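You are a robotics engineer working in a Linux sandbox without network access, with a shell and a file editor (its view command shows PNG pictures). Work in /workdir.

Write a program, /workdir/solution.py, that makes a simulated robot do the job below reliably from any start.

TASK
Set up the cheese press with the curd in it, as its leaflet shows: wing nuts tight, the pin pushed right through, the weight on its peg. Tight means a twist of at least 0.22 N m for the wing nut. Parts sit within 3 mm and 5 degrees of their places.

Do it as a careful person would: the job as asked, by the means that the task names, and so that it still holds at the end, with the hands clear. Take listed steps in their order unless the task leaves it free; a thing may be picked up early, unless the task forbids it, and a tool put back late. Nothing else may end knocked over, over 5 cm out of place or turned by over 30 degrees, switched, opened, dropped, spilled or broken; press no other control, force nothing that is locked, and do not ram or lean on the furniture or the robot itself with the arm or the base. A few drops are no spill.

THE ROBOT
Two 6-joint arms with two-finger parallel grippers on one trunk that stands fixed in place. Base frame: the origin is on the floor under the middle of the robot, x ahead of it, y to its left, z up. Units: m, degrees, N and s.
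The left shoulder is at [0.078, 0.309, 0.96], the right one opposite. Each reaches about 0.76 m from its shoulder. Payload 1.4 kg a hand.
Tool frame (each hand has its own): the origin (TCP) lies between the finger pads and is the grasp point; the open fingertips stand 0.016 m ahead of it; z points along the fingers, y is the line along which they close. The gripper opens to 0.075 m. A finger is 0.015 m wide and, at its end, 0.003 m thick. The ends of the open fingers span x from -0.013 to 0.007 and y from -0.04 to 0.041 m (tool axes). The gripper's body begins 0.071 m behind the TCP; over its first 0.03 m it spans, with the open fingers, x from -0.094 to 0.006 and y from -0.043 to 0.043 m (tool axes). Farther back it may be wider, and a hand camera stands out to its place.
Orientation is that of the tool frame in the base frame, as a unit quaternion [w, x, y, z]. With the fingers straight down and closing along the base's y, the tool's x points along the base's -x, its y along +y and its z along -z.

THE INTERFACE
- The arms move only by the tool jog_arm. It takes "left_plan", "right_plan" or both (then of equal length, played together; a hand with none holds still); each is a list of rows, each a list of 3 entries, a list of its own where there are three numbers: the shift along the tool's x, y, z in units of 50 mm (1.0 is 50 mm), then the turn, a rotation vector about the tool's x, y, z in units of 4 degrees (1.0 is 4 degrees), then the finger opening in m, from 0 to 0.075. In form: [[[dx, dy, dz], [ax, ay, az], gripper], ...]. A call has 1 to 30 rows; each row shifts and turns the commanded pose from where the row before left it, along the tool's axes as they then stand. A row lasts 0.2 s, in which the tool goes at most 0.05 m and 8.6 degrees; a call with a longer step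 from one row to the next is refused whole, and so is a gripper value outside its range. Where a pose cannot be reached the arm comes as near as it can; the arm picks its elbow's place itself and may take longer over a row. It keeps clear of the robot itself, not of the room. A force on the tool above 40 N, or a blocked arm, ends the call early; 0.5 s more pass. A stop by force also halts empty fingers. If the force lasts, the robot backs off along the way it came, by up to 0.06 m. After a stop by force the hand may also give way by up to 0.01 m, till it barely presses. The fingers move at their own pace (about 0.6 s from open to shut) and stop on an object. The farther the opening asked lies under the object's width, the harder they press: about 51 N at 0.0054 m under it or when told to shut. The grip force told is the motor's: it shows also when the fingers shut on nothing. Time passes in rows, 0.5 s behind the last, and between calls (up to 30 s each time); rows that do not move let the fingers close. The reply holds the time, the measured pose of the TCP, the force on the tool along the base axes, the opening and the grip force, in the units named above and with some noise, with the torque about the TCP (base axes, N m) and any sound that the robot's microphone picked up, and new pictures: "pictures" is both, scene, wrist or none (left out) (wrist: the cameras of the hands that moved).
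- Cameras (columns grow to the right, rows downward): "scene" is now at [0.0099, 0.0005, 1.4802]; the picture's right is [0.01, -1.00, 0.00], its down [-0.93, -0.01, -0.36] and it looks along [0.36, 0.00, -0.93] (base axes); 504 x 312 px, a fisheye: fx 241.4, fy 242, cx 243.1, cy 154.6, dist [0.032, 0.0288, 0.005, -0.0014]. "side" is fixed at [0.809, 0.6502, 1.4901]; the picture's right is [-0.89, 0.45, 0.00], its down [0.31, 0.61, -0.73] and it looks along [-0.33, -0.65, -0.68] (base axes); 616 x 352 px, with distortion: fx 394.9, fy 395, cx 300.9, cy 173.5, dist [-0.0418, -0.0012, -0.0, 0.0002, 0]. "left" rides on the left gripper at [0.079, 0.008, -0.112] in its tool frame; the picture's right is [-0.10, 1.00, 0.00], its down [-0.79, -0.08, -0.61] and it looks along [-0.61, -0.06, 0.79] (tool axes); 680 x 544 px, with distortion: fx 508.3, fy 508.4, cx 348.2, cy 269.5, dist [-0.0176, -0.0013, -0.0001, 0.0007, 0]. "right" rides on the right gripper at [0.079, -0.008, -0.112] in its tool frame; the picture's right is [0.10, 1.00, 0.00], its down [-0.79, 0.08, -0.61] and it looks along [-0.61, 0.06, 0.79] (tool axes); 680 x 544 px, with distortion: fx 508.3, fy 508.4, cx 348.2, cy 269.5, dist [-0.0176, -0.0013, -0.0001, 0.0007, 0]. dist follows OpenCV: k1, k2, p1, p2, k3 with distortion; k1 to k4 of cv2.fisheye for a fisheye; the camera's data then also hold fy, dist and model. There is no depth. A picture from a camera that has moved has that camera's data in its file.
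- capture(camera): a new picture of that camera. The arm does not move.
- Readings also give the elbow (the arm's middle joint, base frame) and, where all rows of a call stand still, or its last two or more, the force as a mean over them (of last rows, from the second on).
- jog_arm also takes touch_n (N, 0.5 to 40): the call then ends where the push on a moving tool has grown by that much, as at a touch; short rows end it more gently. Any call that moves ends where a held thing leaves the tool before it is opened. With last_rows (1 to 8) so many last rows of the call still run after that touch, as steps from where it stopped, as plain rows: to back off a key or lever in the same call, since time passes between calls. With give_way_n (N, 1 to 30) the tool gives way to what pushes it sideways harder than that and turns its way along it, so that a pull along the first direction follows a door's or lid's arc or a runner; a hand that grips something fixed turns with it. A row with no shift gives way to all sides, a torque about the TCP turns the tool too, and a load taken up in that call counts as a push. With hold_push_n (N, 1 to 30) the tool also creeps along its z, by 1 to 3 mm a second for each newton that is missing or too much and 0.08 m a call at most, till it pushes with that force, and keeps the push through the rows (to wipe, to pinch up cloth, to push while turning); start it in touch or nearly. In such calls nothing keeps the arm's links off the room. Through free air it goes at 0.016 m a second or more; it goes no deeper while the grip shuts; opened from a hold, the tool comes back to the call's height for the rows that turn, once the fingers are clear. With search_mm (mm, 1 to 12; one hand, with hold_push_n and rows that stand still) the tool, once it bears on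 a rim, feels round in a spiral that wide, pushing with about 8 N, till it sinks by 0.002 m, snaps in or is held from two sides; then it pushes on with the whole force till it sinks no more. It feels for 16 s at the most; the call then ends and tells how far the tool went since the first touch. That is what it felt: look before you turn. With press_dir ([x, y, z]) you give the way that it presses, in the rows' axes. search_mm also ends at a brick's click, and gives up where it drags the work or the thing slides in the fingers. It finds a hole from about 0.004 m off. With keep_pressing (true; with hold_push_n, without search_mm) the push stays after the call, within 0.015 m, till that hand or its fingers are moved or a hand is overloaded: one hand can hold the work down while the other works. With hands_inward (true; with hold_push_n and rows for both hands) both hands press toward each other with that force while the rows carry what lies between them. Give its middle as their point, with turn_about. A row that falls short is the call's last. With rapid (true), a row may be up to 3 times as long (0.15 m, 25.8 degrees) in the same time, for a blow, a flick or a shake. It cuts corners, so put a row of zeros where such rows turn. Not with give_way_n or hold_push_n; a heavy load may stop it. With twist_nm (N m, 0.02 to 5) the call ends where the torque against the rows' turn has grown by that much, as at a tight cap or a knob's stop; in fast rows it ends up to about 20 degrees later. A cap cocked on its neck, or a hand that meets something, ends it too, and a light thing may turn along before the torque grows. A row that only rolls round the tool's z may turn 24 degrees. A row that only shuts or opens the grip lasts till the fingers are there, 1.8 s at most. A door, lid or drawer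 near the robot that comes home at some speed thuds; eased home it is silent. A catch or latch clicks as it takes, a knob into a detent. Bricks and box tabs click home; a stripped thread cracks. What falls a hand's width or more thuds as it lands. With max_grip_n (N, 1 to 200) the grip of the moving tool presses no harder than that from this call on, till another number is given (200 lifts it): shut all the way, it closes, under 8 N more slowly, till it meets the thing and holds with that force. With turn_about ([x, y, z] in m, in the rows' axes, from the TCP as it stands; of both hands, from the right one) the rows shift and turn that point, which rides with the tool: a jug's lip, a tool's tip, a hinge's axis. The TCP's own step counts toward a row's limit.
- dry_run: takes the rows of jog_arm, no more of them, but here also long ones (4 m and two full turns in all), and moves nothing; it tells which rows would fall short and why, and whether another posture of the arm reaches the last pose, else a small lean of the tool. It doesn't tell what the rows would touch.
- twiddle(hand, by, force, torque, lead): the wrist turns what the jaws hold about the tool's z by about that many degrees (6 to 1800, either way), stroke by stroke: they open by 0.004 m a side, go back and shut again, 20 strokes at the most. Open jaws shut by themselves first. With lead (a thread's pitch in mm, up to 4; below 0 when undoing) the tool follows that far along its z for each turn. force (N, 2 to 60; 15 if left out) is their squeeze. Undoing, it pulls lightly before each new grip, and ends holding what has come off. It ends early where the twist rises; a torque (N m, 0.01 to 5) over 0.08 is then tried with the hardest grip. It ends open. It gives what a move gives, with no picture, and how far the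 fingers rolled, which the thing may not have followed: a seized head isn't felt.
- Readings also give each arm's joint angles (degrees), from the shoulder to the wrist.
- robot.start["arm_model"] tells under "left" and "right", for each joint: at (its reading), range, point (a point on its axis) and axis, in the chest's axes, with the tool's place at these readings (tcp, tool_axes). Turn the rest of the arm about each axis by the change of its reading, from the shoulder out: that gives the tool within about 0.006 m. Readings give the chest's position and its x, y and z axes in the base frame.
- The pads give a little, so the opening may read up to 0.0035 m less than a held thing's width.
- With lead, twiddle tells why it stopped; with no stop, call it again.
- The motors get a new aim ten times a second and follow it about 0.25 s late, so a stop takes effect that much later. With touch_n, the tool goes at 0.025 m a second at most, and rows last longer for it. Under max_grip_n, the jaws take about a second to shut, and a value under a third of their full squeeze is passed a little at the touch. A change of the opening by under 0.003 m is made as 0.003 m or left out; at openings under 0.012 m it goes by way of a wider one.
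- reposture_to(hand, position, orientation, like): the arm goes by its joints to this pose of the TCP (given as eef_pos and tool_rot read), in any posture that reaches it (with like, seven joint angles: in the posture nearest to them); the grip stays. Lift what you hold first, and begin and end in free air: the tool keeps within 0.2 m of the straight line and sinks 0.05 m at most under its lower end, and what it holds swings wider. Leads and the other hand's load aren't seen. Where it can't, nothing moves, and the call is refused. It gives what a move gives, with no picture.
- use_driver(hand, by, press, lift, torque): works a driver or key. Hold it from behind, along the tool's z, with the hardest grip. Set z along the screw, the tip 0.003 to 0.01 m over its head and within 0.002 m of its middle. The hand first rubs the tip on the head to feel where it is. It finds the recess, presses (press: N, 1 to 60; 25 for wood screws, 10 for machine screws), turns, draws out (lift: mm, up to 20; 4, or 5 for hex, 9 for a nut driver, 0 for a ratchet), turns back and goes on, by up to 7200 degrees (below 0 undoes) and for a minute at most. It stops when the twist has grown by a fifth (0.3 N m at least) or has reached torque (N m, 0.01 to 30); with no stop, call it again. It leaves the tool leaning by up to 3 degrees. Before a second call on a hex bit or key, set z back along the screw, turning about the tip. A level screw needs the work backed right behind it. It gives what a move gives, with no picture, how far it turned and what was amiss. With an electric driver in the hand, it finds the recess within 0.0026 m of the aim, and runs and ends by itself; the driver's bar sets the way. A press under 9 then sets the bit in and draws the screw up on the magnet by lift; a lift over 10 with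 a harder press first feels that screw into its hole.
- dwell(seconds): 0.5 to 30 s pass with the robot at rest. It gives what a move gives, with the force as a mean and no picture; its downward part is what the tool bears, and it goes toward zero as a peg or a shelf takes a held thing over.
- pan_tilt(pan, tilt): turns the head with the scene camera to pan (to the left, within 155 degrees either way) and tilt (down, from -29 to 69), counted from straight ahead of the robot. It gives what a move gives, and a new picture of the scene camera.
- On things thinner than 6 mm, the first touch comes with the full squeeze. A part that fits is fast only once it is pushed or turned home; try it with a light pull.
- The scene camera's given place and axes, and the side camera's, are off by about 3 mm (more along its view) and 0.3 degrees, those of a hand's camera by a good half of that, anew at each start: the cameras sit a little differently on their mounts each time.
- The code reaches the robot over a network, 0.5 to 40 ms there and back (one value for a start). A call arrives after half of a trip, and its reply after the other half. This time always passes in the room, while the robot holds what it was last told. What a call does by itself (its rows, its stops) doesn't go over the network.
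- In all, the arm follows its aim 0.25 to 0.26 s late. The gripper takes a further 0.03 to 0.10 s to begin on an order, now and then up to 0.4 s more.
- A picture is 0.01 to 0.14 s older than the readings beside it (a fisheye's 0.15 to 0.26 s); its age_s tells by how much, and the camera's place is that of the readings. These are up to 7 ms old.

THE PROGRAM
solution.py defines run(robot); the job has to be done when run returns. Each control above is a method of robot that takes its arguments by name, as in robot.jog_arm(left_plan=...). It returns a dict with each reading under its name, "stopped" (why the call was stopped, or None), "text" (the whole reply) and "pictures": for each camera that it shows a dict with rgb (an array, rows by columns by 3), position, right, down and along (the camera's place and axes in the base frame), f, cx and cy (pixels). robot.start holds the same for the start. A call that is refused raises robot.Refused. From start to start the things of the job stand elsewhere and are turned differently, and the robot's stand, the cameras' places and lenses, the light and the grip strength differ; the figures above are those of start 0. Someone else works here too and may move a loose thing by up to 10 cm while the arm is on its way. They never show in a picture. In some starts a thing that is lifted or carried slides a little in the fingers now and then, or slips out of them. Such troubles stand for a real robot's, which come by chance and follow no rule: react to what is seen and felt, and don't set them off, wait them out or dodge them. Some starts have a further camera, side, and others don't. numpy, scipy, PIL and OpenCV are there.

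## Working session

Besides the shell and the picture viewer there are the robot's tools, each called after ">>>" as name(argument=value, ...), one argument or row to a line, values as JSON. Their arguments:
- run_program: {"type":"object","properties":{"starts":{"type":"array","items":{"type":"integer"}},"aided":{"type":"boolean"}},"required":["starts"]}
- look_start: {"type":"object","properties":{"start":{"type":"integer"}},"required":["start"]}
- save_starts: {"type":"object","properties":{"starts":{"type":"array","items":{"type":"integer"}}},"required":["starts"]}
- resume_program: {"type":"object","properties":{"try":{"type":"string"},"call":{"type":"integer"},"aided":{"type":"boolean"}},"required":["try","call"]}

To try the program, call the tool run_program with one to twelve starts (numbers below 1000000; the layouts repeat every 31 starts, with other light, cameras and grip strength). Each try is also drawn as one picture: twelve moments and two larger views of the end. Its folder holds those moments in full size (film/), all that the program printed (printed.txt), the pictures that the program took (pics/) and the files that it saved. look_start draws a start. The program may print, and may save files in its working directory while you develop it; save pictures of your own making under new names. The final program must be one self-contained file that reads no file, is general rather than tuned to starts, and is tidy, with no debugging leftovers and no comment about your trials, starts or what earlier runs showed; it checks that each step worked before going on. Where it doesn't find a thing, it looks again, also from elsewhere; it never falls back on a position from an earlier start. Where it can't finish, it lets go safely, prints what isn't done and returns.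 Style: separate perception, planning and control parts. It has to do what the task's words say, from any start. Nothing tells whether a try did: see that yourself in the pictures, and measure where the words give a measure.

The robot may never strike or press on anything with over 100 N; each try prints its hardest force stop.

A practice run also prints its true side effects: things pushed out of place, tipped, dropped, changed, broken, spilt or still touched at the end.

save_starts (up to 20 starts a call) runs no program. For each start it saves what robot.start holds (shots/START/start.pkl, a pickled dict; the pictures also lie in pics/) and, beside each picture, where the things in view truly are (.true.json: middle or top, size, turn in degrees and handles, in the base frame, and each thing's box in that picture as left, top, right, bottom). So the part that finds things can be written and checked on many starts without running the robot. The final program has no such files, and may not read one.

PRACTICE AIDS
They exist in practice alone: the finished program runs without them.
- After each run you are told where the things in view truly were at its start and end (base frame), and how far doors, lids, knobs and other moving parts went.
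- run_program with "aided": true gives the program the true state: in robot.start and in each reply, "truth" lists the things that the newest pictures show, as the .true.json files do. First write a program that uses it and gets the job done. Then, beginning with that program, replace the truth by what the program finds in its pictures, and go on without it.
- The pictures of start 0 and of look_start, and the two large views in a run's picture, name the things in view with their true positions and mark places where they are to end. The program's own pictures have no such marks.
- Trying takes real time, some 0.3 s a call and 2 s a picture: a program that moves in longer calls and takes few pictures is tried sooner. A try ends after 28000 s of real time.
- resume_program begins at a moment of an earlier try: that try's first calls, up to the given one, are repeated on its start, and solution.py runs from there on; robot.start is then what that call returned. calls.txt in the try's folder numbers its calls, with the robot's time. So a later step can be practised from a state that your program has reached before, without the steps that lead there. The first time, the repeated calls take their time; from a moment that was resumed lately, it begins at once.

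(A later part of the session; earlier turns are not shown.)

```bash
cd /workdir; cat src/22_view.py; cat dev/harness.py; cat dev/x_run.py; cat dev/ed.py; cat build.sh
```

```text
class Lens:
    def __init__(self, picture):
        self.size = np.array(picture["rgb"].shape[1::-1])
        self.focal = np.array([picture["f"], picture.get("fy", picture["f"])])
        self.centre = np.array([picture["cx"], picture["cy"]])
        self.dist, self.fisheye = np.array(picture.get("dist", np.zeros(5))), picture.get("model") == "fisheye"

    def project(self, points):
        """Pixels of points given in the camera's axes."""
        depth = np.maximum(points[..., 2], MM)
        x, y, k = points[..., 0] / depth, points[..., 1] / depth, self.dist.tolist()
        square = x * x + y * y
        if self.fisheye:
            radius = np.sqrt(square) + 1e-9
            angle = np.arctan(radius)
            square = angle * angle
            scale = angle / radius * (1 + square * (k[0] + square * (k[1] + square * (k[2] + square * k[3]))))
            u, v = x * scale, y * scale
        else:
            square = np.minimum(square, 2)
            scale = 1 + square * (k[0] + square * (k[1] + square * k[4])) + 2 * k[2] * y + 2 * k[3] * x
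            u, v = x * scale + k[3] * square, y * scale + k[2] * square
        return np.stack([u, v], axis=-1) * self.focal + self.centre

    def shows(self, pixels, border=3):
        return np.all((pixels > border) & (pixels < self.size - 1 - border), axis=-1)

    def index(self, points):
        """The pixel of each point, counted row by row; what lies outside falls on the border."""
        pixels = np.clip(self.project(points) + 0.5, 0, self.size - 1).astype(np.int32)
        return pixels[..., 1] * self.size[0] + pixels[..., 0]

    def covered(self, bodies, grow):
        """Mask of what these bodies, posed in the camera's axes, cover."""
        mask = np.zeros(self.size[::-1], np.uint8)
        for corners in (carry(pose, solid.corners) for shape, pose in bodies for solid in shape.solids):
            if corners[:, 2].min() > 0.02:
                cv2.fillConvexPoly(mask, cv2.convexHull(self.project(corners).round().astype(np.int32)), 1)
        return cv2.dilate(mask, np.ones((2 * grow + 1,) * 2, np.uint8))


def sample(image, pixels, method=cv2.INTER_LINEAR):
    rows = np.asarray(pixels, np.float32).reshape(-1, pixels.shape[-2], 2)
    return cv2.remap(image, rows, None, method).reshape(pixels.shape[:-1] + image.shape[2:])


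class Outline:
    """The edges of a posed shape that face an eye.

    corners lie on the sharp solid, points on its rounded edges; out is nought except on the rim.
    """

    def __init__(self, shape, pose, eye):
        eye = carry(inverse(pose), eye)
        corners, tangents, first, second = shape.edges.transpose(1, 0, 2)
        facing = [np.sum(normal * (eye - corners), axis=1) > 0 for normal in (first, second)]
        rim, keep, mean = (facing[0] ^ facing[1])[:, None], facing[0] | facing[1], first + second
        out = unit(np.cross(tangents, eye - corners))
        out *= np.sign(np.sum(out * mean, axis=1))[:, None]
        core = mean / (1 + np.sum(first * second, axis=1))[:, None]
        points = corners + shape.softs[:, None] * (np.where(rim, out, unit(mean)) - core)
        trust = np.where(rim[:, 0], 1, 1 / (1 + (shape.softs / MM) ** 2))

        centres, axes, radii = shape.stations[:, :3], shape.stations[:, 3:6], shape.stations[:, 6:]
        sideways = np.cross(axes, eye - centres)
        sine = np.minimum(np.abs(radii) / np.maximum(norm(sideways)[:, None], 1e-6), 1)
        sideways, seen = unit(sideways), sine[:, 0] < 1
        spokes = np.sign(radii) * sideways * np.sqrt(1 - sine ** 2) + np.cross(sideways, axes) * sine
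        flanks = (centres + spokes * np.abs(radii))[seen]

        self.corners, self.points = (carry(pose, np.vstack([p[keep], flanks])) for p in (corners, points))
        self.tangents = spin(pose, np.vstack([tangents[keep], axes[seen]]))
        self.out = spin(pose, np.vstack([(out * rim)[keep], spokes[seen]]))
        self.trust = np.r_[trust[keep], np.ones(len(flanks))]


def in_sight(points, eye, bodies, grow):
    clear, rays = np.ones(len(points), bool), eye - points - 0.045 * unit(eye - points)
    for shape, pose in bodies:
        back = inverse(pose)
        clear &= ~shape.crossed(carry(back, points), spin(back, rays), grow)
    return clear


# Brightness, redness and yellowness of each stuff against the table's wood: mean and spread.
TINTS = {"wood": ((0, 0, 0), (0.16, 0.011, 0.06)),
         "pale": ((0, -0.04, -0.03), (0.23, 0.015, 0.07)),
         "green": ((-0.17, -0.243, -0.25), (0.2, 0.022, 0.065)),
         "red": ((-0.25, 0.112, 0.01), (0.27, 0.038, 0.12)),
         "brass": ((-0.2, -0.12, 0.22), (0.31, 0.047, 0.17)),
         "grey": ((0.22, -0.109, -0.3), (0.24, 0.018, 0.07)),
         "dark": ((-0.62, -0.096, -0.26), (0.13, 0.017, 0.055))}
STUFFS = [*TINTS, "glare"]
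UNKNOWN = len(STUFFS)


def tints(rgb):
    return np.log(rgb.astype(np.float32) + 60) @ np.float32([[0.3, 1, 0], [0.6, -1.25, 1], [0.1, 0.25, -1]])


def wood_tint(views):
    """The table's tint in one camera: it is the reddest of the large surfaces."""
    points, found = grid(spaced(0.33, 0.62, 0.01), spaced(-0.5, 0.5, 0.01), [TABLE_TOP]), []
    for view in views:
        pixels = view.project(points)
        found.append(tints(sample(cv2.blur(view.rgb, (3, 3)), pixels)[view.lens.shows(pixels)
                                                                      & view.unhidden(points, [])]))
    found = np.vstack(found)
    low, high = np.percentile(found[:, 1], [72, 95])
    tint = np.median(found[(found[:, 1] >= low) & (found[:, 1] <= high)], axis=0)
    for _ in range(3):
        tint = np.median(found[np.all(np.abs(found - tint) < [0.5, 0.018, 0.15], axis=1)], axis=0)
    return tint


class View:
    """A picture, the camera that took it and the arms as they stood."""

    FAINT = 0.018

    def __init__(self, picture, camera, postures):
        self.lens, self.camera, self.postures = Lens(picture), camera, dict(postures)
        self.rgb = np.asarray(picture["rgb"])
        tone = cv2.GaussianBlur(np.log(self.rgb.astype(np.float32) + 25), (0, 0), 0.6)
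        tone = tone @ np.float32([[0.4, 1.0, 0.35], [0.45, -1.0, 0.35], [0.15, 0, -0.7]])
        dx, dy = (cv2.Scharr(tone, cv2.CV_32F, *order) / 32 for order in ((1, 0), (0, 1)))
        xx, xy, yy = np.sum(dx * dx, axis=2), np.sum(dx * dy, axis=2), np.sum(dy * dy, axis=2)
        self.slopes = np.dstack([xx + yy, xx - yy, 2 * xy]).astype(np.float16)

    def labels(self, wood):
        """Each pixel's stuff; unknown on the hands and on the picture's border."""
        tint = (tints(cv2.GaussianBlur(self.rgb, (0, 0), 0.8)) - wood).astype(np.float32)
        best, labels = np.full(tint.shape[:2], np.inf), np.zeros(tint.shape[:2], np.uint8)
        for label, (mean, spread) in enumerate(np.float32(list(TINTS.values()))):
            cost = (6 + np.square(tint - mean) @ spread ** -2) * np.prod(spread) ** 0.22
            labels[cost < best], best = label, np.minimum(cost, best)
        labels[(self.rgb[..., 0] > 250) & (labels != STUFFS.index("red"))] = STUFFS.index("glare")
        labels[(self.rgb[..., 1] > 236) | (self.rgb[..., 2] > 200)] = STUFFS.index("grey")
        labels[self.covered([body for posture in self.postures.values() for body in posture.bodies()], 5)] = UNKNOWN
        labels[[0, -1]] = labels[:, [0, -1]] = UNKNOWN
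        return labels

    def covered(self, bodies, grow):
        back = inverse(self.pose())
        return self.lens.covered([(shape, back @ pose) for shape, pose in bodies], grow) > 0

    def pose(self):
        return self.camera.pose(self.postures)

    def project(self, points):
        return self.lens.project(carry(inverse(self.pose()), points))

    def unhidden(self, points, things, held_by=None):
        """Which points neither a thing nor a hand covers."""
        eye = self.pose()[:3, 3]
        clear = in_sight(points, eye, [(t.shape, t.pose(self.postures)) for t in things], -0.4 * MM)
        for hand, posture in self.postures.items():
            clear &= in_sight(points, eye, posture.bodies(), (0.3 if hand == held_by else 2) * MM)
        return clear

    def edges_of(self, thing, things):
        """The thing's visible edge points with their pixels, normals in the picture, weights and ways out."""
        line = Outline(thing.shape, thing.pose(self.postures), self.pose()[:3, 3])
        pixels = self.project(line.points)
        keep = self.lens.shows(pixels)
        keep[keep] = self.unhidden(line.corners[keep], {thing, *things}, thing.parent)
        along = self.project(line.points[keep] + line.tangents[keep] * thing.shape.step) - pixels[keep]
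        weights = line.trust[keep] * np.minimum(1, norm(along) / 6)
        return line.points[keep], pixels[keep], unit(along[:, ::-1] * [1, -1]), weights, line.out[keep]

    def edges_near(self, pixels, normals, reach):
        """Offsets and clearness of the few best edges across each normal."""
        steps = np.arange(-reach - 1, reach + 2)
        lines = pixels[:, None] + steps[:, None] * normals[:, None]
        low, high = np.maximum(lines.min(axis=(0, 1)) - 3, 0).astype(int), (lines.max(axis=(0, 1)) + 4).astype(int)
        slopes = sample(self.slopes[low[1]:high[1], low[0]:high[0]].astype(np.float32), lines - low, cv2.INTER_CUBIC)
        doubled = np.c_[normals[:, 0] ** 2 - normals[:, 1] ** 2, 2 * normals[:, 0] * normals[:, 1]]
        across = np.sum(slopes[..., 1:] * doubled[:, None], axis=2)
        power = np.sqrt(np.maximum(slopes[..., 0] + across, 0) / 2)
        before, here, after = power[:, :-2], power[:, 1:-1], power[:, 2:]
        aligned = np.clip(2.5 * across / (np.abs(slopes[..., 0]) + 1e-9) - 1.2, 0, 1)[:, 1:-1]
        clear = here ** 2 / (here ** 2 + self.FAINT ** 2) * aligned * ((here > before) & (here >= after))
        offsets = steps[1:-1] + np.clip((after - before) / (2 * (2 * here - before - after) + 1e-9), -0.5, 0.5)
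        best = np.argsort(-clear, axis=1)[:, :max(4, reach // 5)]
        return np.take_along_axis(offsets, best, 1), np.take_along_axis(clear, best, 1)


class Match:
    """The edges of one thing in one view, with the picture's edges near them."""

    def __init__(self, view, thing, things, reach):
        self.view, self.thing = view, thing
        self.points, pixels, normals, self.weights, out = view.edges_of(thing, things)
        if self.weights.sum() < 6:
            return
        self.offsets, self.clear = view.edges_near(pixels, normals, reach)
        moved = view.project(self.points + 0.1 * MM * np.eye(3)[:, None]) - pixels
        slope = np.sum(moved * normals, axis=2).T / (0.1 * MM)
        self.rows, self.swell = np.hstack([slope, np.cross(self.points, slope)]), np.sum(slope * out, axis=1)

    def twists(self, errors):
        """The twists that the errors give the thing against the camera."""
        twists = np.zeros((6, 6 * len(errors.slots)))
        for sign, frame in ((1, self.thing), (-1, self.view.camera)):
            for error, lever in frame.levers(self.view.postures):
                if error in errors.slots:
                    twists[:, errors.slots[error]] += sign * lever
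        return twists

    def pull(self, moved, width):
        """Where each edge point is drawn to, and how surely."""
        near = self.clear * np.exp(-0.5 * ((self.offsets - moved[..., None]) / width) ** 2)
        total = near.sum(axis=-1)
        return np.sum(near * self.offsets, axis=-1) / (total + 1e-9), total / (total + 0.15)

    def weighted(self, weights):
        """The rows times their weights, less what a slightly thicker or thinner outline would explain."""
        share = weights * self.swell
        return self.rows.T * weights - np.outer(self.rows.T @ share, share) / (share @ self.swell + (0.25 * MM) ** -2)

    def supported(self, moved):
        return np.max(self.clear * np.exp(-0.5 * ((self.offsets - moved[..., None]) / 1.3) ** 2), axis=-1) @ self.weights


def extent(matches):
    return sum(match.weights.sum() for match in matches)


def support(matches):
    """The share of the edges that the pictures bear out."""
    return sum(match.supported(np.zeros(1)) for match in matches) / (extent(matches) + 8)


def matches_of(views, seen, things, reach):
    matches = [Match(view, thing, things, reach) for view in views for thing in seen]
    return [match for match in matches if match.weights.sum() >= 6]


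def adjust(views, seen, free, things=(), reaches=(8, 4, 3)):
    """Changes the free errors till the edges of the seen things lie on those in the views."""
    errors = Errors(free)
    stiffness = errors.spreads() ** -2
    for reach in reaches:
        matches, values, step = matches_of(views, seen, things, reach), errors.values(), np.zeros(len(stiffness))
        twists = [match.twists(errors) for match in matches]
        for width in np.geomspace(reach / 2, max(0.8, reach / 5), 6):
            normal, drive = np.diag(stiffness), -stiffness * values
            for match, twist in zip(matches, twists):
                target, sure = match.pull(match.rows @ (twist @ step), width)
                weights = match.weights * sure * min(1, 80 / match.weights.sum()) / max(1, width / 2) ** 2
                weighted = match.weighted(weights) if width < 1.3 else match.rows.T * weights
                normal += twist.T @ (weighted @ match.rows) @ twist
                drive += twist.T @ (weighted @ target)
            step = np.linalg.solve(normal, drive)
        errors.set(values + step)


def leaps(matches, errors, rng, least):
    """Up to two values of the errors that bring the edges onto others farther off, with at least this support."""
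    if not matches:
        return []
    rows = [(match.rows @ match.twists(errors) * errors.spreads()).astype(np.float32) for match in matches]
    steps = rng.normal(size=(80, len(errors.values()))) * rng.uniform(0.17, 0.75, (80, 1))
    for width in np.geomspace(rng.uniform(6, 20), 1.5, 7).tolist():
        normal, drive = np.eye(steps.shape[1]), 0
        for match, own in zip(matches, rows):
            target, sure = match.pull(steps @ own.T, width)
            weighted = own.T * (match.weights * sure / max(1, width / 2) ** 2).astype(np.float32)[:, None]
            normal, drive = normal + weighted @ own, drive + weighted @ target[..., None].astype(np.float32)
        steps = np.linalg.solve(normal, drive)[..., 0]
    fits = sum(match.supported(steps @ own.T) for match, own in zip(matches, rows)) / (extent(matches) + 8)
    steps = steps[np.argsort(0.04 * norm(steps) - fits)[:np.sum(fits > least)]]
    return errors.values() + np.vstack([steps[:1], steps[norm(steps - steps[:1]) > 0.3][:1]]) * errors.spreads()


# ---------------- dev harness ----------------
import pickle, sys, types, os, time, glob, io
np.set_printoptions(suppress=True, precision=1, linewidth=200)
_G = globals(); _PIN = dict(PINCHES, N=NUT_PINCHES, L=LEVELLING_PINCHES)
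class _P(pickle.Pickler):
    def persistent_id(self, o):
        if isinstance(o, type) and _G.get(o.__name__) is o and o.__module__ == __name__: return ('g', o.__name__)
        if o is pose_of: return ('g', 'pose_of')
        if isinstance(o, Shape) and o in SHAPES.values(): return ('s', next(k for k, v in SHAPES.items() if v is o))
        if isinstance(o, Pinch): return ('p', *next((k, v.index(o)) for k, v in _PIN.items() if o in v))
        if o is _S.get('robot'): return ('r',)
        if isinstance(o, Sheet): return ('n',)
class _U(pickle.Unpickler):
    def persistent_load(self, p):
        return _G[p[1]] if p[0] == 'g' else SHAPES[p[1]] if p[0] == 's' else _PIN[p[1]][p[2]] if p[0] == 'p' else _S.get('robot') if p[0] == 'r' else None
_S = {'n': 0, 'robot': object()}
def _vget(v):
    return dict(lens=v.lens, camera=v.camera, postures=v.postures, png=cv2.imencode('.png', v.rgb, [cv2.IMWRITE_PNG_COMPRESSION, 1])[1])
def _vset(v, d):
    l = d['lens']; rgb = cv2.imdecode(d['png'], 1)
    View.__init__(v, dict(rgb=rgb, f=1, cx=0, cy=0), d['camera'], {}); v.lens, v.postures = l, d['postures']
View.__getstate__, View.__setstate__ = _vget, _vset
Table.__getstate__ = lambda t: {k: v for k, v in t.__dict__.items() if k not in ('sheet', 'blue')}
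def dump(o, path):
    with open(path, 'wb') as f: _P(f).dump(o)
def undump(path):
    with open(path, 'rb') as f: return _U(f).load()
def now(): return _S['job'].rig.reading['t']
_print = print
def say(*a):
    with open('log.txt', 'a') as f: _print(f'{now():.0f}', *a, file=f)
    if a and a[0] == 'END': _print(*a, flush=True)
def print(*a, **k): say('!!', *a) if 'job' in _S and not k else _print(*a, **k)
def checkpoint(label, **extra):
    job = _S['job']; job.rig.note(job.rig.robot.dwell(seconds=0.5)); job.rig.reading = {k: v for k, v in job.rig.reading.items() if k != 'pictures'}
    dump((job, label, extra), f'ck_{now():.1f}_{label}.pkl'); say('== CK', label, 'call', job.rig.calls, 'cpu %.0f' % time.process_time())
class Tap:
    def __init__(s, robot): s._r = robot; s.start = robot.start; s.Refused = robot.Refused
    def __getattr__(s, name):
        def call(**k):
            r = getattr(s._r, name)(**k); rig = _S['job'].rig; rig.calls = getattr(rig, 'calls', 0) + 1
            notes = [l for l in r.get('text', '').split('\n') if (l.split(':')[0] not in r or isinstance(r[l.split(':')[0]], str)) and l.strip() and 'stops so far' not in l]
            if notes and name != 'capture': say('  NOTE', name, ' | '.join(notes)[:400].replace('; the commanded pose is now the measured one', ''), *[r[h + '_wrist_torque'] for h in HANDS if 'twist_nm' in k and h + '_plan' in k])
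            return r
        return call
def begin(robot):
    robot = _S['robot'] = Tap(robot); t = robot.start['t']
    if t < 0.01:
        _S['job'] = Job(robot); return _S['job'], None, {}
    start = os.getcwd().split('_start')[-1].split('_')[0]
    found = sorted((abs(float(os.path.basename(p).split('_')[1]) - t) > 0.2, -os.path.getmtime(p), p) for p in glob.glob(f'/workdir/runs/*_start{start}*/ck_*.pkl'))
    for bad, _, path in found:
        job, label, extra = undump(path)
        off = max(norm(np.array(job.rig.reading[h + '_eef_pos']) - robot.start[h + '_eef_pos']) for h in HANDS)
        if off < 0.002 or bad: break
    print('resume', path, t, 'off %.1f mm' % (off / MM)); assert not bad
    fresh = seats()
    for a, b in zip(fresh, job.seats): a.thing = b.thing
    for a in job.rig.arms.values():
        if not hasattr(a, 'friction'): a.friction, a.play = Friction(), np.zeros(6)
    for x in job.scene.things: x.shape = x.shape if x.parent in HANDS and x.kind == 'curd' else SHAPES[x.kind]
    job.scene.__dict__.setdefault("failed_takes", []); job.seats = fresh; _S['job'] = job
    job.rig.calls = min((abs(float(c[1]) - t), int(c[0])) for c in map(str.split, open(os.path.dirname(path) + '/calls.txt')) if c[3] == 'dwell')[1]
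    return job, label, extra
_follow = Scene.follow
def _logged(self, views, free, seen=None, reaches=(8, 4, 3)):
    if 'job' not in _S: return _follow(self, views, free, seen, reaches)
    before = [t.middle(views[-1].postures) for t in free]
    _follow(self, views, free, seen, reaches)
    if free and _S.get('log', True) and not (seen and len(free) > 1 and reaches != (3, 3)):
        _S['n'] += 1; t = free[-1]; dump((self, views, free, seen, reaches), f'v{_S["n"]:03d}.pkl')
        _S['last'] = f'v{_S["n"]} {t.kind} fit ' + '/'.join('%.2f' % self.fit(t, [v]) for v in views)
        if not seen or len(free) == 1: say(' ', _S['last'], 'moved', (t.middle(views[-1].postures) - before[-1]) / MM)
Scene.follow = _logged
_catch = Scene.catch
def _caught(self, thing, views, seen=None):
    if 'job' not in _S: return _catch(self, thing, views, seen)
    before = thing.middle(views[-1].postures); log, _S['log'] = _S.get('log', True), False
    r = _catch(self, thing, views, seen); _S['log'] = log
    if (len(views) > 1 or seen and thing.kind == 'base') and r > 0.5 and norm(thing.middle(views[-1].postures) - before) < 0.0015: return r
    _S['n'] += 1; dump((self, views, [thing], seen, ()), f'v{_S["n"]:03d}.pkl')
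    say(f'  v{_S["n"]} catch {thing.kind} {r:.2f} moved', (thing.middle(views[-1].postures) - before) / MM); return r
Scene.catch = _caught
def trace(cls, name, show):
    f = getattr(cls, name)
    def g(self, *a, **k):
        r = f(self, *a, **k); s = show(self, r, *a, **k)
        if s: say(s)
        return r
    setattr(cls, name, g)
def _tools(h): return ' '.join(f'{k[0]}{(a.joints() / DEG).round().astype(int)}' for k, a in h.arms.items())
trace(Hands, 'measure', lambda s, r, *a, **k: f'  {_S["last"]} lift {r[0]/MM:.1f}/{s.docking.seat.depth/MM:.0f} aside {s.docking.offsets(s.rig.postures())[1].ravel()/MM} tilt {r[2]/DEG:.1f} inhand {s.docking.thing.error.value[:3]/MM}{s.docking.thing.error.value[3:]/DEG} base {s.scene.all("base")[0].error.value[[0, 1, 5]] / [MM, MM, DEG]}')
trace(Scene, 'confirm', lambda s, r, t, v: f'confirm {t.kind} {r} fit {s.fit(t, v):.2f} local {t.local()[:3, 3] / MM}')
trace(Levelling, 'best', lambda s, r, q: f'level {r.hand} pinch {LEVELLING_PINCHES.index(r.pinch)} cost {r.cost:.1f} with gap {s.table(q[None]).min():.1f}')
trace(Turning, 'take', lambda s, r, nut: f'turn {r[0].hand} pinch {NUT_PINCHES.index(r[0].pinch)} cost {r[0].cost * r[1] - 8:.1f} tilt {angle_between(r[0].take[:3, 2], -Z)/DEG:.0f} angle {r[1]/DEG:.0f}')
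trace(Rig, 'settle', lambda s, r, arm, tool: f'    settle {(arm.tool() - tool)[:3, 3]/MM}')
trace(Rig, 'grip', lambda s, r, a, o, f=None: f'  grip {a.hand} gap {a.gap/MM:.1f} force {s.reading[a.hand + "_gripper_force"]}' if o == 0 else '')
trace(Mover, 'plan', lambda s, r, g: f'plan {s.kind} {r[0].hand} pinch {PINCHES[s.kind].index(r[0].pinch)} cost {r[0].cost:.1f} tilt {angle_between((s.thing.pose() @ r[0].take)[:3, 2], -Z)/DEG:.0f}' + ('' if r[1].exact else ' -> stage'))
trace(Hands, 'inspect', lambda s, r, t, rad: f'inspect {t.kind} {r} at {t.middle()/MM} yaw {np.arctan2(t.pose()[1,0], t.pose()[0,0])/DEG:.1f} tilt {angle_between(t.pose()[:3,2], Z)/DEG:.1f}')
trace(Drag, 'grasp', lambda s, r, p, rod, way, after: r.hand and f'drag {r.hand} rod {rod/MM:.0f} way {way/MM} cost {r.cost:.1f} z {r.pinch.point[2]/MM:.0f} from {s.base.pose()[:2,3]/MM} {np.arctan2(s.base.pose()[1,0], s.base.pose()[0,0])/DEG:.1f} to {after[:2,3]/MM} {np.arctan2(after[1,0], after[0,0])/DEG:.1f}')
trace(Hands, 'reach_for', lambda s, r, arm, t, take: f'  reach {r} miss {(inverse(t.pose() @ take.take) @ arm.tool())[:3, 3] / MM}')
trace(Rig, 'stroke', lambda s, r, arm, st, tool, short=0: f'    stroke {short/MM:.0f} miss {(carry(arm.tool(), st.focus) - carry(st.before(tool, short), st.focus))/MM}')
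trace(Hands, 'screw', lambda s, r, nut, take, a: f'screw {r} angle {a/DEG:.0f} gap {nut.local()[2,3]/MM - BRIDGE_TOP:.2f}')
trace(Rig, 'wind', lambda s, r, arm, *a: f'    wind {r} read {s.reading[arm.hand + "_wrist_torque"][2]} q6 {arm.joints()[5] / DEG:.1f}')
trace(Rig, 'scrub', lambda s, r, *a: '    scrub')
trace(Scene, 'review', lambda s, r, v: 'review ' + ', '.join(f'{t.kind} {(t.middle()/MM).round().astype(int)} {s.fit(t, v):.2f}' for t in s.loose() if t.kind != 'board'))
trace(Hands, 'watch', lambda s, r, *a, **k: '' if r else '  NO VIEWPOINT')
import traceback as _tb
def _where(self): return self.args[0] + ' <' + '>'.join(f.name for f in _tb.extract_tb(self.__traceback__)[2:] if f.name != 'g') + '>'
Trouble.__str__ = _where
UNTIL = 99
def run(robot):
    job, label, extra = begin(robot); steps = job.steps()[:UNTIL]; Job.TRIES = 3
    while job.done < len(steps) and job.attempt(*steps[job.done]):
        job.done += 1; checkpoint(f'{job.done}{steps[job.done - 1][0].split()[-1]}')
    say('END', job.done, 'of', len(steps), 'mishaps', job.mishaps)
def sub(path, old, new, count=1):
    path = '/workdir/' + (path if '/' in path else 'src/' + path)
    import glob
    path, = glob.glob(path + '*') if not path.endswith('.py') else [path]
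    s = open(path).read()
    assert old in s, (path, old)
    open(path, 'w').write(s.replace(old, new, count))
def cut(path, first, last, new):
    """replace from the start of `first` up to (not including) `last`"""
    import glob
    path = '/workdir/' + (path if '/' in path else 'src/' + path)
    path, = glob.glob(path + '*') if not path.endswith('.py') else [path]
    s = open(path).read(); i = s.index(first); j = s.index(last, i) if last else len(s)
    open(path, 'w').write(s[:i] + new + s[j:])
#!/bin/bash
# usage: build.sh [extra files...]  -> solution.py (src + extras); lib.py is src only
cd /workdir; cat src/*.py > dev/lib.py; cat src/*.py dev/harness.py > dev/hlib.py; cat src/*.py "$@" > solution.py; python -m py_compile solution.py
```

```bash
cd /workdir; ls runs | tail -12; ls runs/051_start62 | grep -v '^v[0-9]' | head -40; cat pl; cat lg; df -h . | tail -1; cat src/50_space.py | head -120
```

```text
050_start47
050_start58
051_start62
051_start64
051_start67
051_start72
051_start75
051_start79
051_start84
051_start85
051_start86
051_start87
calls.txt
ck_128.3_3reach.pkl
ck_1478.8_12nut.pkl
ck_1566.7_13nut.pkl
ck_2016.9_14nut.pkl
ck_205.0_4dish.pkl
ck_2097.2_15plunger.pkl
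ck_2269.8_16lever.pkl
ck_277.7_5mould.pkl
ck_2819.2_17pin.pkl
ck_2905.9_18weight.pkl
ck_2913.0_19clear.pkl
ck_343.0_6curd.pkl
ck_407.6_7follower.pkl
ck_495.0_8pillar.pkl
ck_592.5_9pillar.pkl
ck_670.4_10bridge.pkl
ck_768.3_11nut.pkl
ck_91.4_1parts.pkl
ck_92.4_2base.pkl
film
film.png
log.txt
pics
printed.txt
solution.py
#!/usr/bin/env python3
"""compact log: pl RUN FROM TO"""
import sys, re, glob
out = []
for l in open(sorted(glob.glob(f'/workdir/runs/{sys.argv[1]}*'))[-1] + '/log.txt'):
    w = l.split()
    if not float(sys.argv[2]) <= float(w[0]) <= float(sys.argv[3]) or w[1] in ('stroke', 'settle') or 'torque' in l: continue
    if m := re.search(r'(v\d+) \w+ fit \S+ lift (\S+)/\d+ aside \[(.*?)\] tilt (\S+)', l):
        a = [float(x) for x in m[3].split()]; out.append(f'{m[1]}:{m[2]}/{sum(x * x for x in a) ** .5:.1f}/{float(m[4]):.0f}')
    elif m := re.search(r'(v\d+) catch (\w+) (\S+) moved \[(.*?)\]', l):
        d = sum(float(x) ** 2 for x in m[4].split()) ** .5
        if d > 2 or float(m[3]) < 0.4: out.append(f'({m[1]} {m[2]} {m[3]} {d:.0f}mm)')
    elif w[1] == 'scrub': out.append('S')
    else: out.append('[' + ' '.join(w)[:90] + ']')
print(' '.join(out))
#!/bin/bash
# lg RUN FROM TO [grep -vE pattern]
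f=$(ls -d /workdir/runs/$1*| tail -1); f=$( [ -f $f/log.txt ] && echo $f/log.txt || echo $f/printed.txt )
awk -v a=$2 -v b=$3 '$1>=a && $1<=b' $f | grep -vE "${4:-stroke|stops so far}" | tr -s ' ' | sed -E 's/\[ /[/g; s/ \]/]/g' | cut -c1-${W:-150}
/dev/vda        252G   11G   71G  14% /

# ======================================================================================
# Planning
# ======================================================================================

GRAZE = -0.005


class Space:
    """The room as one arm has to keep clear of it.

    The table and the things that are seen from close by may be come nearer to: gaps to them count
    threefold. The other arm may be given further postures that it is going to take.
    """

    FAR = 0.04
    TRAVEL = np.array([0.5, 0.5, 0.4, 0.25, 0.2, 0.13])

    def __init__(self, scene, hand, postures, without=(), close=(), later=()):
        self.scene, self.limb, self.nearer = scene, postures[hand].limb, 3 if close else 1
        self.chain, self.postures = self.limb.chain, postures
        other = postures[other_than(hand)]
        self.other = other.limb.chain, np.array([other.joints(), *later])
        self.bodies = [(t.shape, t.pose(postures), self.nearer if t in close or t.kind in FLAT else 1)
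                       for t in scene.things if t.parent != hand and t not in without]

    def distance(self, points):
        """How far the points are from everything, up to FAR."""
        flat = points.reshape(-1, 3)
        gaps = np.minimum(self.scene.room_distance(flat, self.nearer), self.FAR)
        low, high = flat.min(axis=0) - self.FAR, flat.max(axis=0) + self.FAR
        for shape, pose, factor in self.bodies:
            corners, far = carry(pose, shape.corners), self.FAR / factor
            first, last = corners.min(axis=0), corners.max(axis=0)
            if np.all(first < high) and np.all(last > low):
                near = np.flatnonzero(np.all((flat > first - far) & (flat < last + far), axis=1))
                gaps[near] = np.minimum(gaps[near], factor * shape.distance(carry(inverse(pose), flat[near])))
        return gaps.reshape(points.shape[:-1])

    def arm_room(self, joints):
        """Room round the forearm and wrist; the other arm is given a wide berth."""
        centres, radii = self.chain.balls(joints)
        apart = self.chain.apart(joints, *self.other).min(axis=1) - 0.03
        gaps, low = self.scene.room_distance(centres), centres[..., 2] < TABLE_TOP + 0.32
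        for shape, pose, _ in self.bodies:
            near = low & (norm(centres - carry(pose, shape.middle)) < shape.reach + 0.1)
            if near.any():
                gaps[near] = np.minimum(gaps[near], shape.distance(carry(inverse(pose), centres[near])) + GRAZE)
        return np.minimum(apart, np.min(gaps - radii, axis=-1))

    def rod_room(self, tools):
        """Room between the palm and the rods, which are thin enough to pass between its probes."""
        rods = grid(RODS, [0], np.linspace(DECK, ROD_TOP - 4, 12)) * MM
        return np.min([factor * (PALM.distance(carry(inverse(tools) @ pose, rods)).min(axis=-1) - 0.004)
                       for shape, pose, factor in self.bodies if shape is SHAPES["base"]] + [np.ones(len(tools))], 0)

    def room(self, joints, probes):
        """The least gap at each posture; probes are points of the hand and its load in the tool frame."""
        gaps = [np.zeros(0)]
        for batch in np.array_split(joints, 1 + len(joints) * len(probes) // 60000) if len(joints) else ():
            tools = self.chain.tool(batch)
            gaps.append(np.min([self.distance(carry(tools, probes)).min(axis=-1), self.rod_room(tools),
                                self.arm_room(batch)], axis=0))
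        return np.concatenate(gaps)

    def retreats(self, joints):
        """Postures with the hand drawn back, higher up and nearer to the shoulder."""
        tool = self.chain.tool(joints)
        inward = unit((self.chain.foot - tool[:3, 3]) * [1, 1, 0])
        tools = [shift(Z * up + inward * back) @ turn(np.cross(Z, inward) * swing * DEG, tool[:3, 3]) @ tool
                 for up, back, swing in ((0.05, 0, 0), (0.1, 0.03, 0), (0.1, 0, 20), (0.17, 0.06, 15), (0.24, 0.08, 30))]
        tools += [shift(Z * up) @ tool @ shift(-Z * back) for up, back in ((0, 0.05), (0, 0.09), (0.05, 0.08))]
        found = np.vstack([self.chain.solve(np.array(tools)), np.r_[joints[0], np.array([15, 75, 55, 90]) * DEG, joints[5]]])
        return found[self.chain.spare(found) > 2 * DEG]

    def detours(self, joints, probes):
        """Free postures scattered round one."""
        found = joints + self.scene.rng.normal(0, np.linspace(0.02, 0.14, 150)[:, None], (150, 6)) / self.TRAVEL
        found = found[self.chain.spare(found) > 2 * DEG]
        return at_most(found[self.room(found, probes) > 0.015], 14)[0]

    def route(self, first, last, probes, margins=(0.018, 0.007), detours=()):
        """Postures to pass on the shortest free way between two, or None."""
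        stops = np.array([first, last, *self.retreats(first), *self.retreats(last), *detours])
        ends, spare = self.chain.tool(stops[:2])[:, :3, 3], self.room(stops[:2], probes) - 2 * MM
        travel = np.abs(stops[:, None] - stops) @ self.TRAVEL

        @functools.cache
        def free(leg, margin):
            path = np.linspace(*stops[list(leg)], int(travel[leg] / 0.015) + 2)
            away = norm(self.chain.tool(path)[:, None, :3, 3] - ends)
            return np.all(self.room(path, probes) > np.minimum(margin, np.min(spare + 11 * margin * away, axis=1)))

        for margin in margins:
            lengths = travel + 0.03
            while (before := dijkstra(lengths, indices=0, return_predecessors=True)[1])[1] >= 0:
                way = [1]
                while way[0]:
                    way.insert(0, before[way[0]])
                blocked = next((leg for leg in zip(way, way[1:]) if not free(leg, margin)), None)
                if not blocked:
                    return list(stops[way[1:]])
                lengths[blocked] = np.inf
        return None


def hand_probes(gap, load=None):
    """Points on the hand, and on the thing that it holds, in the tool frame."""
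    (palm, _), *fingers = hand_bodies(np.eye(4), gap)
    points = [thinned(palm.sparse, 0.022)] + [carry(pose, shape.sparse) for shape, pose in fingers]
    points += [carry(pose, shape.edges[shape.edges[:, 0, 2] > -0.015, 0]) for shape, pose in fingers]
    return np.vstack(points + ([carry(load.local(), load.shape.sparse)] if load else []))


def effort(first, last):
    return np.abs(last - first) @ [1, 1, 1, 0.7, 0.7, 0.5]


def aimed_postures(limb, targets, distances, rng, wide=0.15):
    """Reachable postures whose hand camera looks at the targets from these distances."""
```

```bash
cd /workdir; for s in 62 64 72 85 86 87; do echo "== $s"; a=$(grep 'CK 16' runs/051_start$s/log.txt | cut -d' ' -f1); b=$(grep 'CK 17' runs/051_start$s/log.txt | cut -d' ' -f1); ./pl 051_start$s $a $b | sed -E 's/v[0-9]+://g' | cut -c1-2200; done
```

```text
== 62
[2270 == CK 16lever call 1148 cpu 599] [2283 v395 pin fit 0.67/0.65 moved [-0.1 0. -0.1]] [2283 inspect pin True at [ 414.3 -502.8 758.7] yaw -7.6 tilt 90.6] [2283 plan pin right pinch 3 cost 13.6 tilt 1 -> stage] (v398 pin 0.72 2mm) [2312 reach True miss [ 1.5 -0.8 -0.8]] [2315 grip right gap 54.3 force 14.8] (v401 pin 0.73 2mm) [2329 v402 pin fit 0.61 moved [-0.7 0. 0.6]] [2351 v403 pin fit 0.68/0.67 moved [-0. 0. 0.]] [2351 inspect pin True at [349. 78.2 748.1] yaw -21.2 tilt 90.0] [2351 plan pin left pinch 2 cost 6.7 tilt 0] [2368 reach True miss [-1.5 -1.1 -0.1]] [2371 grip left gap 17.5 force 14.7] (v408 pin 0.68 2mm) 56.5/12.9/2 49.1/11.8/1 46.2/7.0/1 43.7/1.6/0 44.8/0.7/1 37.4/2.8/2 47.4/1.5/1 43.3/0.6/0 37.3/3.3/1 47.2/2.0/1 44.4/1.1/0 37.4/3.4/1 47.6/0.7/1 43.7/1.8/0 37.2/3.7/2 47.2/3.0/1 43.8/1.4/0 37.4/2.5/2 46.8/3.3/1 44.2/1.1/1 35.6/0.1/1 32.0/0.3/1 (v433 pin 0.33 0mm) 28.3/0.2/2 [2551 level right pinch 1 cost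 0.9 with gap 0.9] (v435 base 0.71 4mm) [2560 reach True miss [0.8 0.8 1. ]] [2564 grip right gap 6.7 force 31.2] [2564 v439 lever fit 0.65 moved [-0.8 1. 0.4]] (v440 base 0.63 2mm) (v441 pin 0.24 0mm) 24.9/0.4/1 (v443 pin 0.38 0mm) 25.8/0.4/1 (v445 pin 0.37 0mm) 25.6/0.4/1 (v447 pin 0.39 0mm) 23.3/0.2/1 (v449 pin 0.38 0mm) 20.8/0.1/1 (v451 pin 0.35 0mm) 18.1/0.1/0 (v453 pin 0.33 0mm) 15.7/0.4/0 (v455 pin 0.33 0mm) 13.2/0.1/0 (v457 pin 0.29 0mm) 10.8/1.1/1 (v459 pin 0.33 0mm) 8.8/0.9/1 (v461 pin 0.34 0mm) 5.9/1.3/0 (v463 pin 0.38 1mm) 3.8/1.0/2 (v465 pin 0.33 0mm) 1.7/1.0/0 0.5/0.8/2 0.7/0.9/1 0.6/0.7/2 0.7/1.0/0 [2817 confirm pin True fit 0.40 local [-34.3 -16.3 50.5]] [2819 == CK 17pin call 1365 cpu 850]
== 64
[2402 == CK 16lever call 1303 cpu 576] [2411 v429 pin fit 0.71/0.65 moved [ 0.1 -0.1 -0.1]] [2411 inspect pin True at [ 315.3 -289.9 755.2] yaw 104.9 tilt 104.6] [2411 plan pin right pinch 2 cost 10.0 tilt 15] [2423 reach True miss [-1.1 -1.5 0.7]] [2426 grip right gap 17.5 force 15.7] 68.7/17.3/3 62.5/19.3/2 56.7/19.5/2 52.1/14.2/1 48.9/8.4/1 47.2/5.1/0 36.6/2.9/1 49.1/1.3/0 44.0/1.1/0 35.1/1.1/1 32.7/2.2/2 30.9/3.4/1 30.9/3.3/1 31.8/0.9/2 56.7/1.6/4 35.9/2.3/1 33.6/1.4/1 32.3/1.6/2 30.9/2.1/1 29.6/2.2/1 28.5/2.3/1 [2607 level left pinch 2 cost 2.9 with gap 2.9] [2618 reach True miss [-0.2 -0.3 -1.7]] [2621 grip left gap 6.6 force 47.3] [2621 v462 lever fit 0.74 moved [-0.3 -0.5 -0.1]] 27.6/2.6/1 26.6/2.7/1 25.2/2.7/1 23.7/2.4/1 23.8/2.1/1 23.8/2.1/1 22.6/1.9/1 21.4/1.9/1 20.3/1.7/1 18.7/1.3/1 16.8/1.3/1 15.8/1.1/1 14.7/0.9/1 13.6/0.6/1 12.5/0.5/1 11.9/0.9/1 11.2/0.5/1 10.4/0.9/1 9.8/1.5/1 8.9/1.4/1 (v486 pin 0.38 1mm) 8.3/2.3/1 (v488 pin 0.35 0mm) 7.3/0.3/0 (v490 pin 0.30 0mm) 6.3/0.1/1 (v492 pin 0.27 0mm) 5.4/0.5/1 (v494 pin 0.29 0mm) 4.9/0.2/0 (v496 pin 0.25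 0mm) 5.1/0.2/1 (v498 pin 0.28 0mm) 4.9/0.7/1 (v500 pin 0.25 0mm) 5.4/0.3/1 (v502 pin 0.24 0mm) 4.8/0.6/1 (v504 pin 0.25 0mm) 4.6/0.6/1 (v506 pin 0.26 0mm) 4.2/0.3/1 (v508 pin 0.28 0mm) 4.0/0.3/1 (v510 pin 0.28 0mm) 4.0/0.4/1 (v512 pin 0.25 0mm) 4.0/0.2/1 (v514 pin 0.25 1mm) 3.9/1.2/1 (v516 pin 0.35 1mm) 3.2/0.4/2 (v518 pin 0.32 0mm) 3.2/0.2/2 (v520 pin 0.31 0mm) 3.0/0.3/1 (v522 pin 0.30 0mm) 2.9/0.4/1 (v524 pin 0.32 0mm) 2.4/0.4/0 (v526 pin 0.68 2mm) [3209 confirm pin True fit 0.27 local [-35.1 -16. 51.1]] [3211 == CK 17pin call 1582 cpu 957]
== 72
[2784 == CK 16lever call 1457 cpu 685] [2797 v454 pin fit 0.74/0.68 moved [-0. -0. 0.]] [2797 inspect pin True at [ 348.7 -500.1 758. ] yaw -178.9 tilt 90.0] [2797 plan pin right pinch 5 cost 18.7 tilt 0 -> stage] [2818 reach True miss [0.7 1.7 0.2]] [2821 grip right gap 4.8 force 21.8] [2834 v459 pin fit 0.45 moved [-1.5 -1.3 0. ]] [2857 v460 pin fit 0.64/0.60 moved [ 0. 0.1 -0.3]] [2857 inspect pin True at [520.1 -82.4 747.3] yaw 17.2 tilt 90.6] [2857 plan pin left pinch 2 cost 16.0 tilt 31] [2902 reach True miss [-0.7 0.3 -2.2]] [2905 grip left gap 17.4 force 15.5] 52.0/7.9/0 50.8/17.0/0 44.2/8.6/0 46.4/4.4/0 44.2/1.8/0 46.5/3.4/0 37.1/3.0/1 46.4/1.0/1 43.4/0.5/0 35.0/0.6/1 27.9/0.4/1 [3007 level right pinch 1 cost 0.6 with gap 0.6] (v482 base 0.77 2mm) [3031 reach True miss [0.6 0.4 1.2]] [3034 grip right gap 7.2 force 8.2] [3034 v490 lever fit 0.82 moved [ 0.3 -0.3 -0.3]] 20.0/2.1/2 21.7/1.4/1 21.8/1.3/1 15.0/1.8/2 7.6/1.8/2 0.5/0.7/1 0.5/0.4/1 0.4/0.2/0 0.4/0.4/0 [3150 confirm pin True fit 0.63 local [-34.9 -15.8 50.2]] [3153 == CK 17pin call 1609 cpu 831]
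== 85
[2200 == CK 16lever call 1184 cpu 455] [2215 v368 pin fit 0.84/0.67 moved [-0. 0. 0.]] [2215 inspect pin True at [ 268.7 -476.5 757.6] yaw -77.6 tilt 89.6] [2215 plan pin right pinch 2 cost 8.9 tilt 15] [2228 reach True miss [ 0.6 0.2 -1. ]] [2231 grip right gap 17.4 force 14.1] 48.0/1.2/2 49.4/2.4/1 44.3/1.4/1 43.9/0.3/1 35.5/0.2/2 33.5/0.3/2 31.9/0.1/2 30.1/0.2/2 27.9/0.2/1 [2314 level left pinch 1 cost 1.6 with gap 1.6] (v384 base 0.68 3mm) (v386 base 0.66 4mm) [2327 reach True miss [ 1.7 -0.3 -0.5]] [2332 grip left gap 7.0 force 27.8] [2332 v390 lever fit 0.73 moved [-0.4 -0.7 0.3]] 27.8/0.3/0 26.7/0.2/0 25.8/0.7/1 25.8/2.2/0 24.3/1.9/1 (v398 base 0.43 16mm) 10.3/4.9/2 10.0/4.5/2 [2512 level left pinch 2 cost 2.3 with gap 2.3] (v402 base 0.52 13mm) (v404 base 0.52 8mm) [2555 reach True miss [-2.3 0.4 -1.5]] [2562 grip left gap 7.3 force 6.5] [2562 v412 lever fit 0.51 moved [-0.6 0.2 0.2]] (v413 base 0.51 4mm) 21.8/1.8/4 (v416 base 0.48 6mm) 20.8/1.3/5 20.8/1.3/5 18.6/0.4/1 17.3/0.3/0 (v423 pin 0.37 0mm) 15.8/0.4/0 (v425 pin 0.35 0mm) 14.2/0.4/0 (v427 pin 0.37 0mm) 12.7/1.1/1 (v429 pin 0.35 0mm) 10.9/1.1/1 (v431 pin 0.38 0mm) 8.9/1.2/0 (v433 pin 0.33 0mm) 7.1/1.3/0 5.2/1.3/0 (v437 pin 0.34 0mm) 3.7/1.1/0 (v439 pin 0.33 1mm) 2.2/1.3/0 (v441 pin 0.38 0mm) 0.7/0.9/0 0.3/0.8/1 0.3/0.8/1 0.2/0.9/0 [2864 confirm pin True fit 0.62 local [-35.1 -15.7 50.4]] [2867 == CK 17pin call 1395 cpu 760]
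== 86
[2170 == CK 16lever call 1196 cpu 465] [2180 v373 pin fit 0.67/0.76 moved [-0. 0. 0.]] [2180 inspect pin True at [ 318.6 -311. 758.1] yaw -5.6 tilt 90.0] [2180 plan pin right pinch 2 cost 9.1 tilt 15] [2195 reach True miss [-1.2 1.1 -0.3]] [2197 grip right gap 17.4 force 14.9] (v378 pin 0.74 3mm) 69.7/28.1/3 60.3/29.8/2 53.9/20.5/1 51.2/14.6/1 49.1/9.7/0 46.6/5.0/1 37.3/5.4/1 48.5/2.0/0 44.5/0.5/0 37.1/1.9/1 18.5/15.0/4 18.7/15.1/5 48.8/0.5/1 44.8/0.6/0 35.5/1.4/2 29.0/0.2/1 [2321 level left pinch 9 cost 1.9 with gap 1.9] (v396 base 0.72 3mm) (v401 base 0.54 3mm) [2342 reach True miss [-0. -0.3 -1.5]] [2346 grip left gap 7.0 force 26.7] [2346 v405 lever fit 0.79 moved [ 0.3 -0.3 -0.2]] 22.7/0.2/2 23.2/0.5/2 23.2/0.4/2 17.2/0.5/1 10.8/0.8/1 4.7/0.8/2 -0.3/0.8/1 -0.2/0.6/1 -0.5/0.8/1 (v415 pin 0.23 1mm) -0.1/2.4/0 (v417 pin 0.64 3mm) [2480 confirm pin True fit 0.36 local [-35.6 -12.1 51. ]] [2483 == CK 17pin call 1334 cpu 595]
== 87
[2532 == CK 16lever call 1338 cpu 659] [2547 v457 pin fit 0.71/0.70 moved [-0. 0. -0.1]] [2547 inspect pin True at [ 323.6 -384.4 758.4] yaw -74.4 tilt 90.4] [2547 plan pin right pinch 2 cost 8.4 tilt 15] [2560 reach True miss [ 1. 1.1 -0.6]] [2563 grip right gap 17.4 force 15.3] (v462 pin 0.63 3mm) 50.4/1.8/0 46.8/1.6/1 44.6/2.1/1 44.8/0.7/0 35.8/0.4/1 29.4/0.0/1 [2615 level left pinch 25 cost 2.4 with gap 2.4] [2632 reach True miss [0.8 0.5 0.6]] [2635 grip left gap 13.7 force 10.6] [2635 v475 lever fit 0.66 moved [0.4 0.2 0. ]] 28.0/1.0/1 22.7/0.3/1 22.7/0.4/1 22.7/0.5/1 18.8/0.1/1 15.3/0.4/1 11.8/1.0/1 (v486 pin 0.32 0mm) 7.6/1.1/1 (v488 pin 0.31 1mm) 4.7/2.0/2 (v490 pin 0.29 0mm) 0.2/2.6/2 [2779 level left pinch 25 cost 2.3 with gap 2.6] (v492 base 0.66 2mm) [2790 reach True miss [0.3 1.4 0.7]] [2794 grip left gap 13.8 force 7.9] [2794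 v496 lever fit 0.68 moved [0.6 0.6 0.1]] (v497 pin 0.23 0mm) -0.3/1.7/1 (v499 pin 0.35 1mm) 0.4/1.3/0 (v501 pin 0.35 0mm) 0.3/1.4/0 (v503 pin 0.32 1mm) 0.1/1.6/0 (v505 pin 0.28 0mm) -0.5/3.0/1 [2874 level left pinch 25 cost 2.3 with gap 2.5] [2884 reach True miss [-0.6 -1.1 -1.3]] [2887 grip left gap 13.7 force 10.6] [2887 v510 lever fit 0.66 moved [ 0.1 0.1 -0. ]] (v511 pin 0.27 0mm) -0.2/1.6/1 (v513 pin 0.28 1mm) 0.0/1.4/1 (v515 pin 0.30 0mm) 0.2/1.4/1 (v517 pin 0.31 1mm) -0.0/1.7/2 (v519 pin 0.26 0mm) 0.1/1.7/0 (v521 pin 0.27 0mm) -0.4/2.2/1 [2986 confirm pin True fit 0.57 local [-34.5 -15.9 50.7]] [2988 == CK 17pin call 1508 cpu 862]
```

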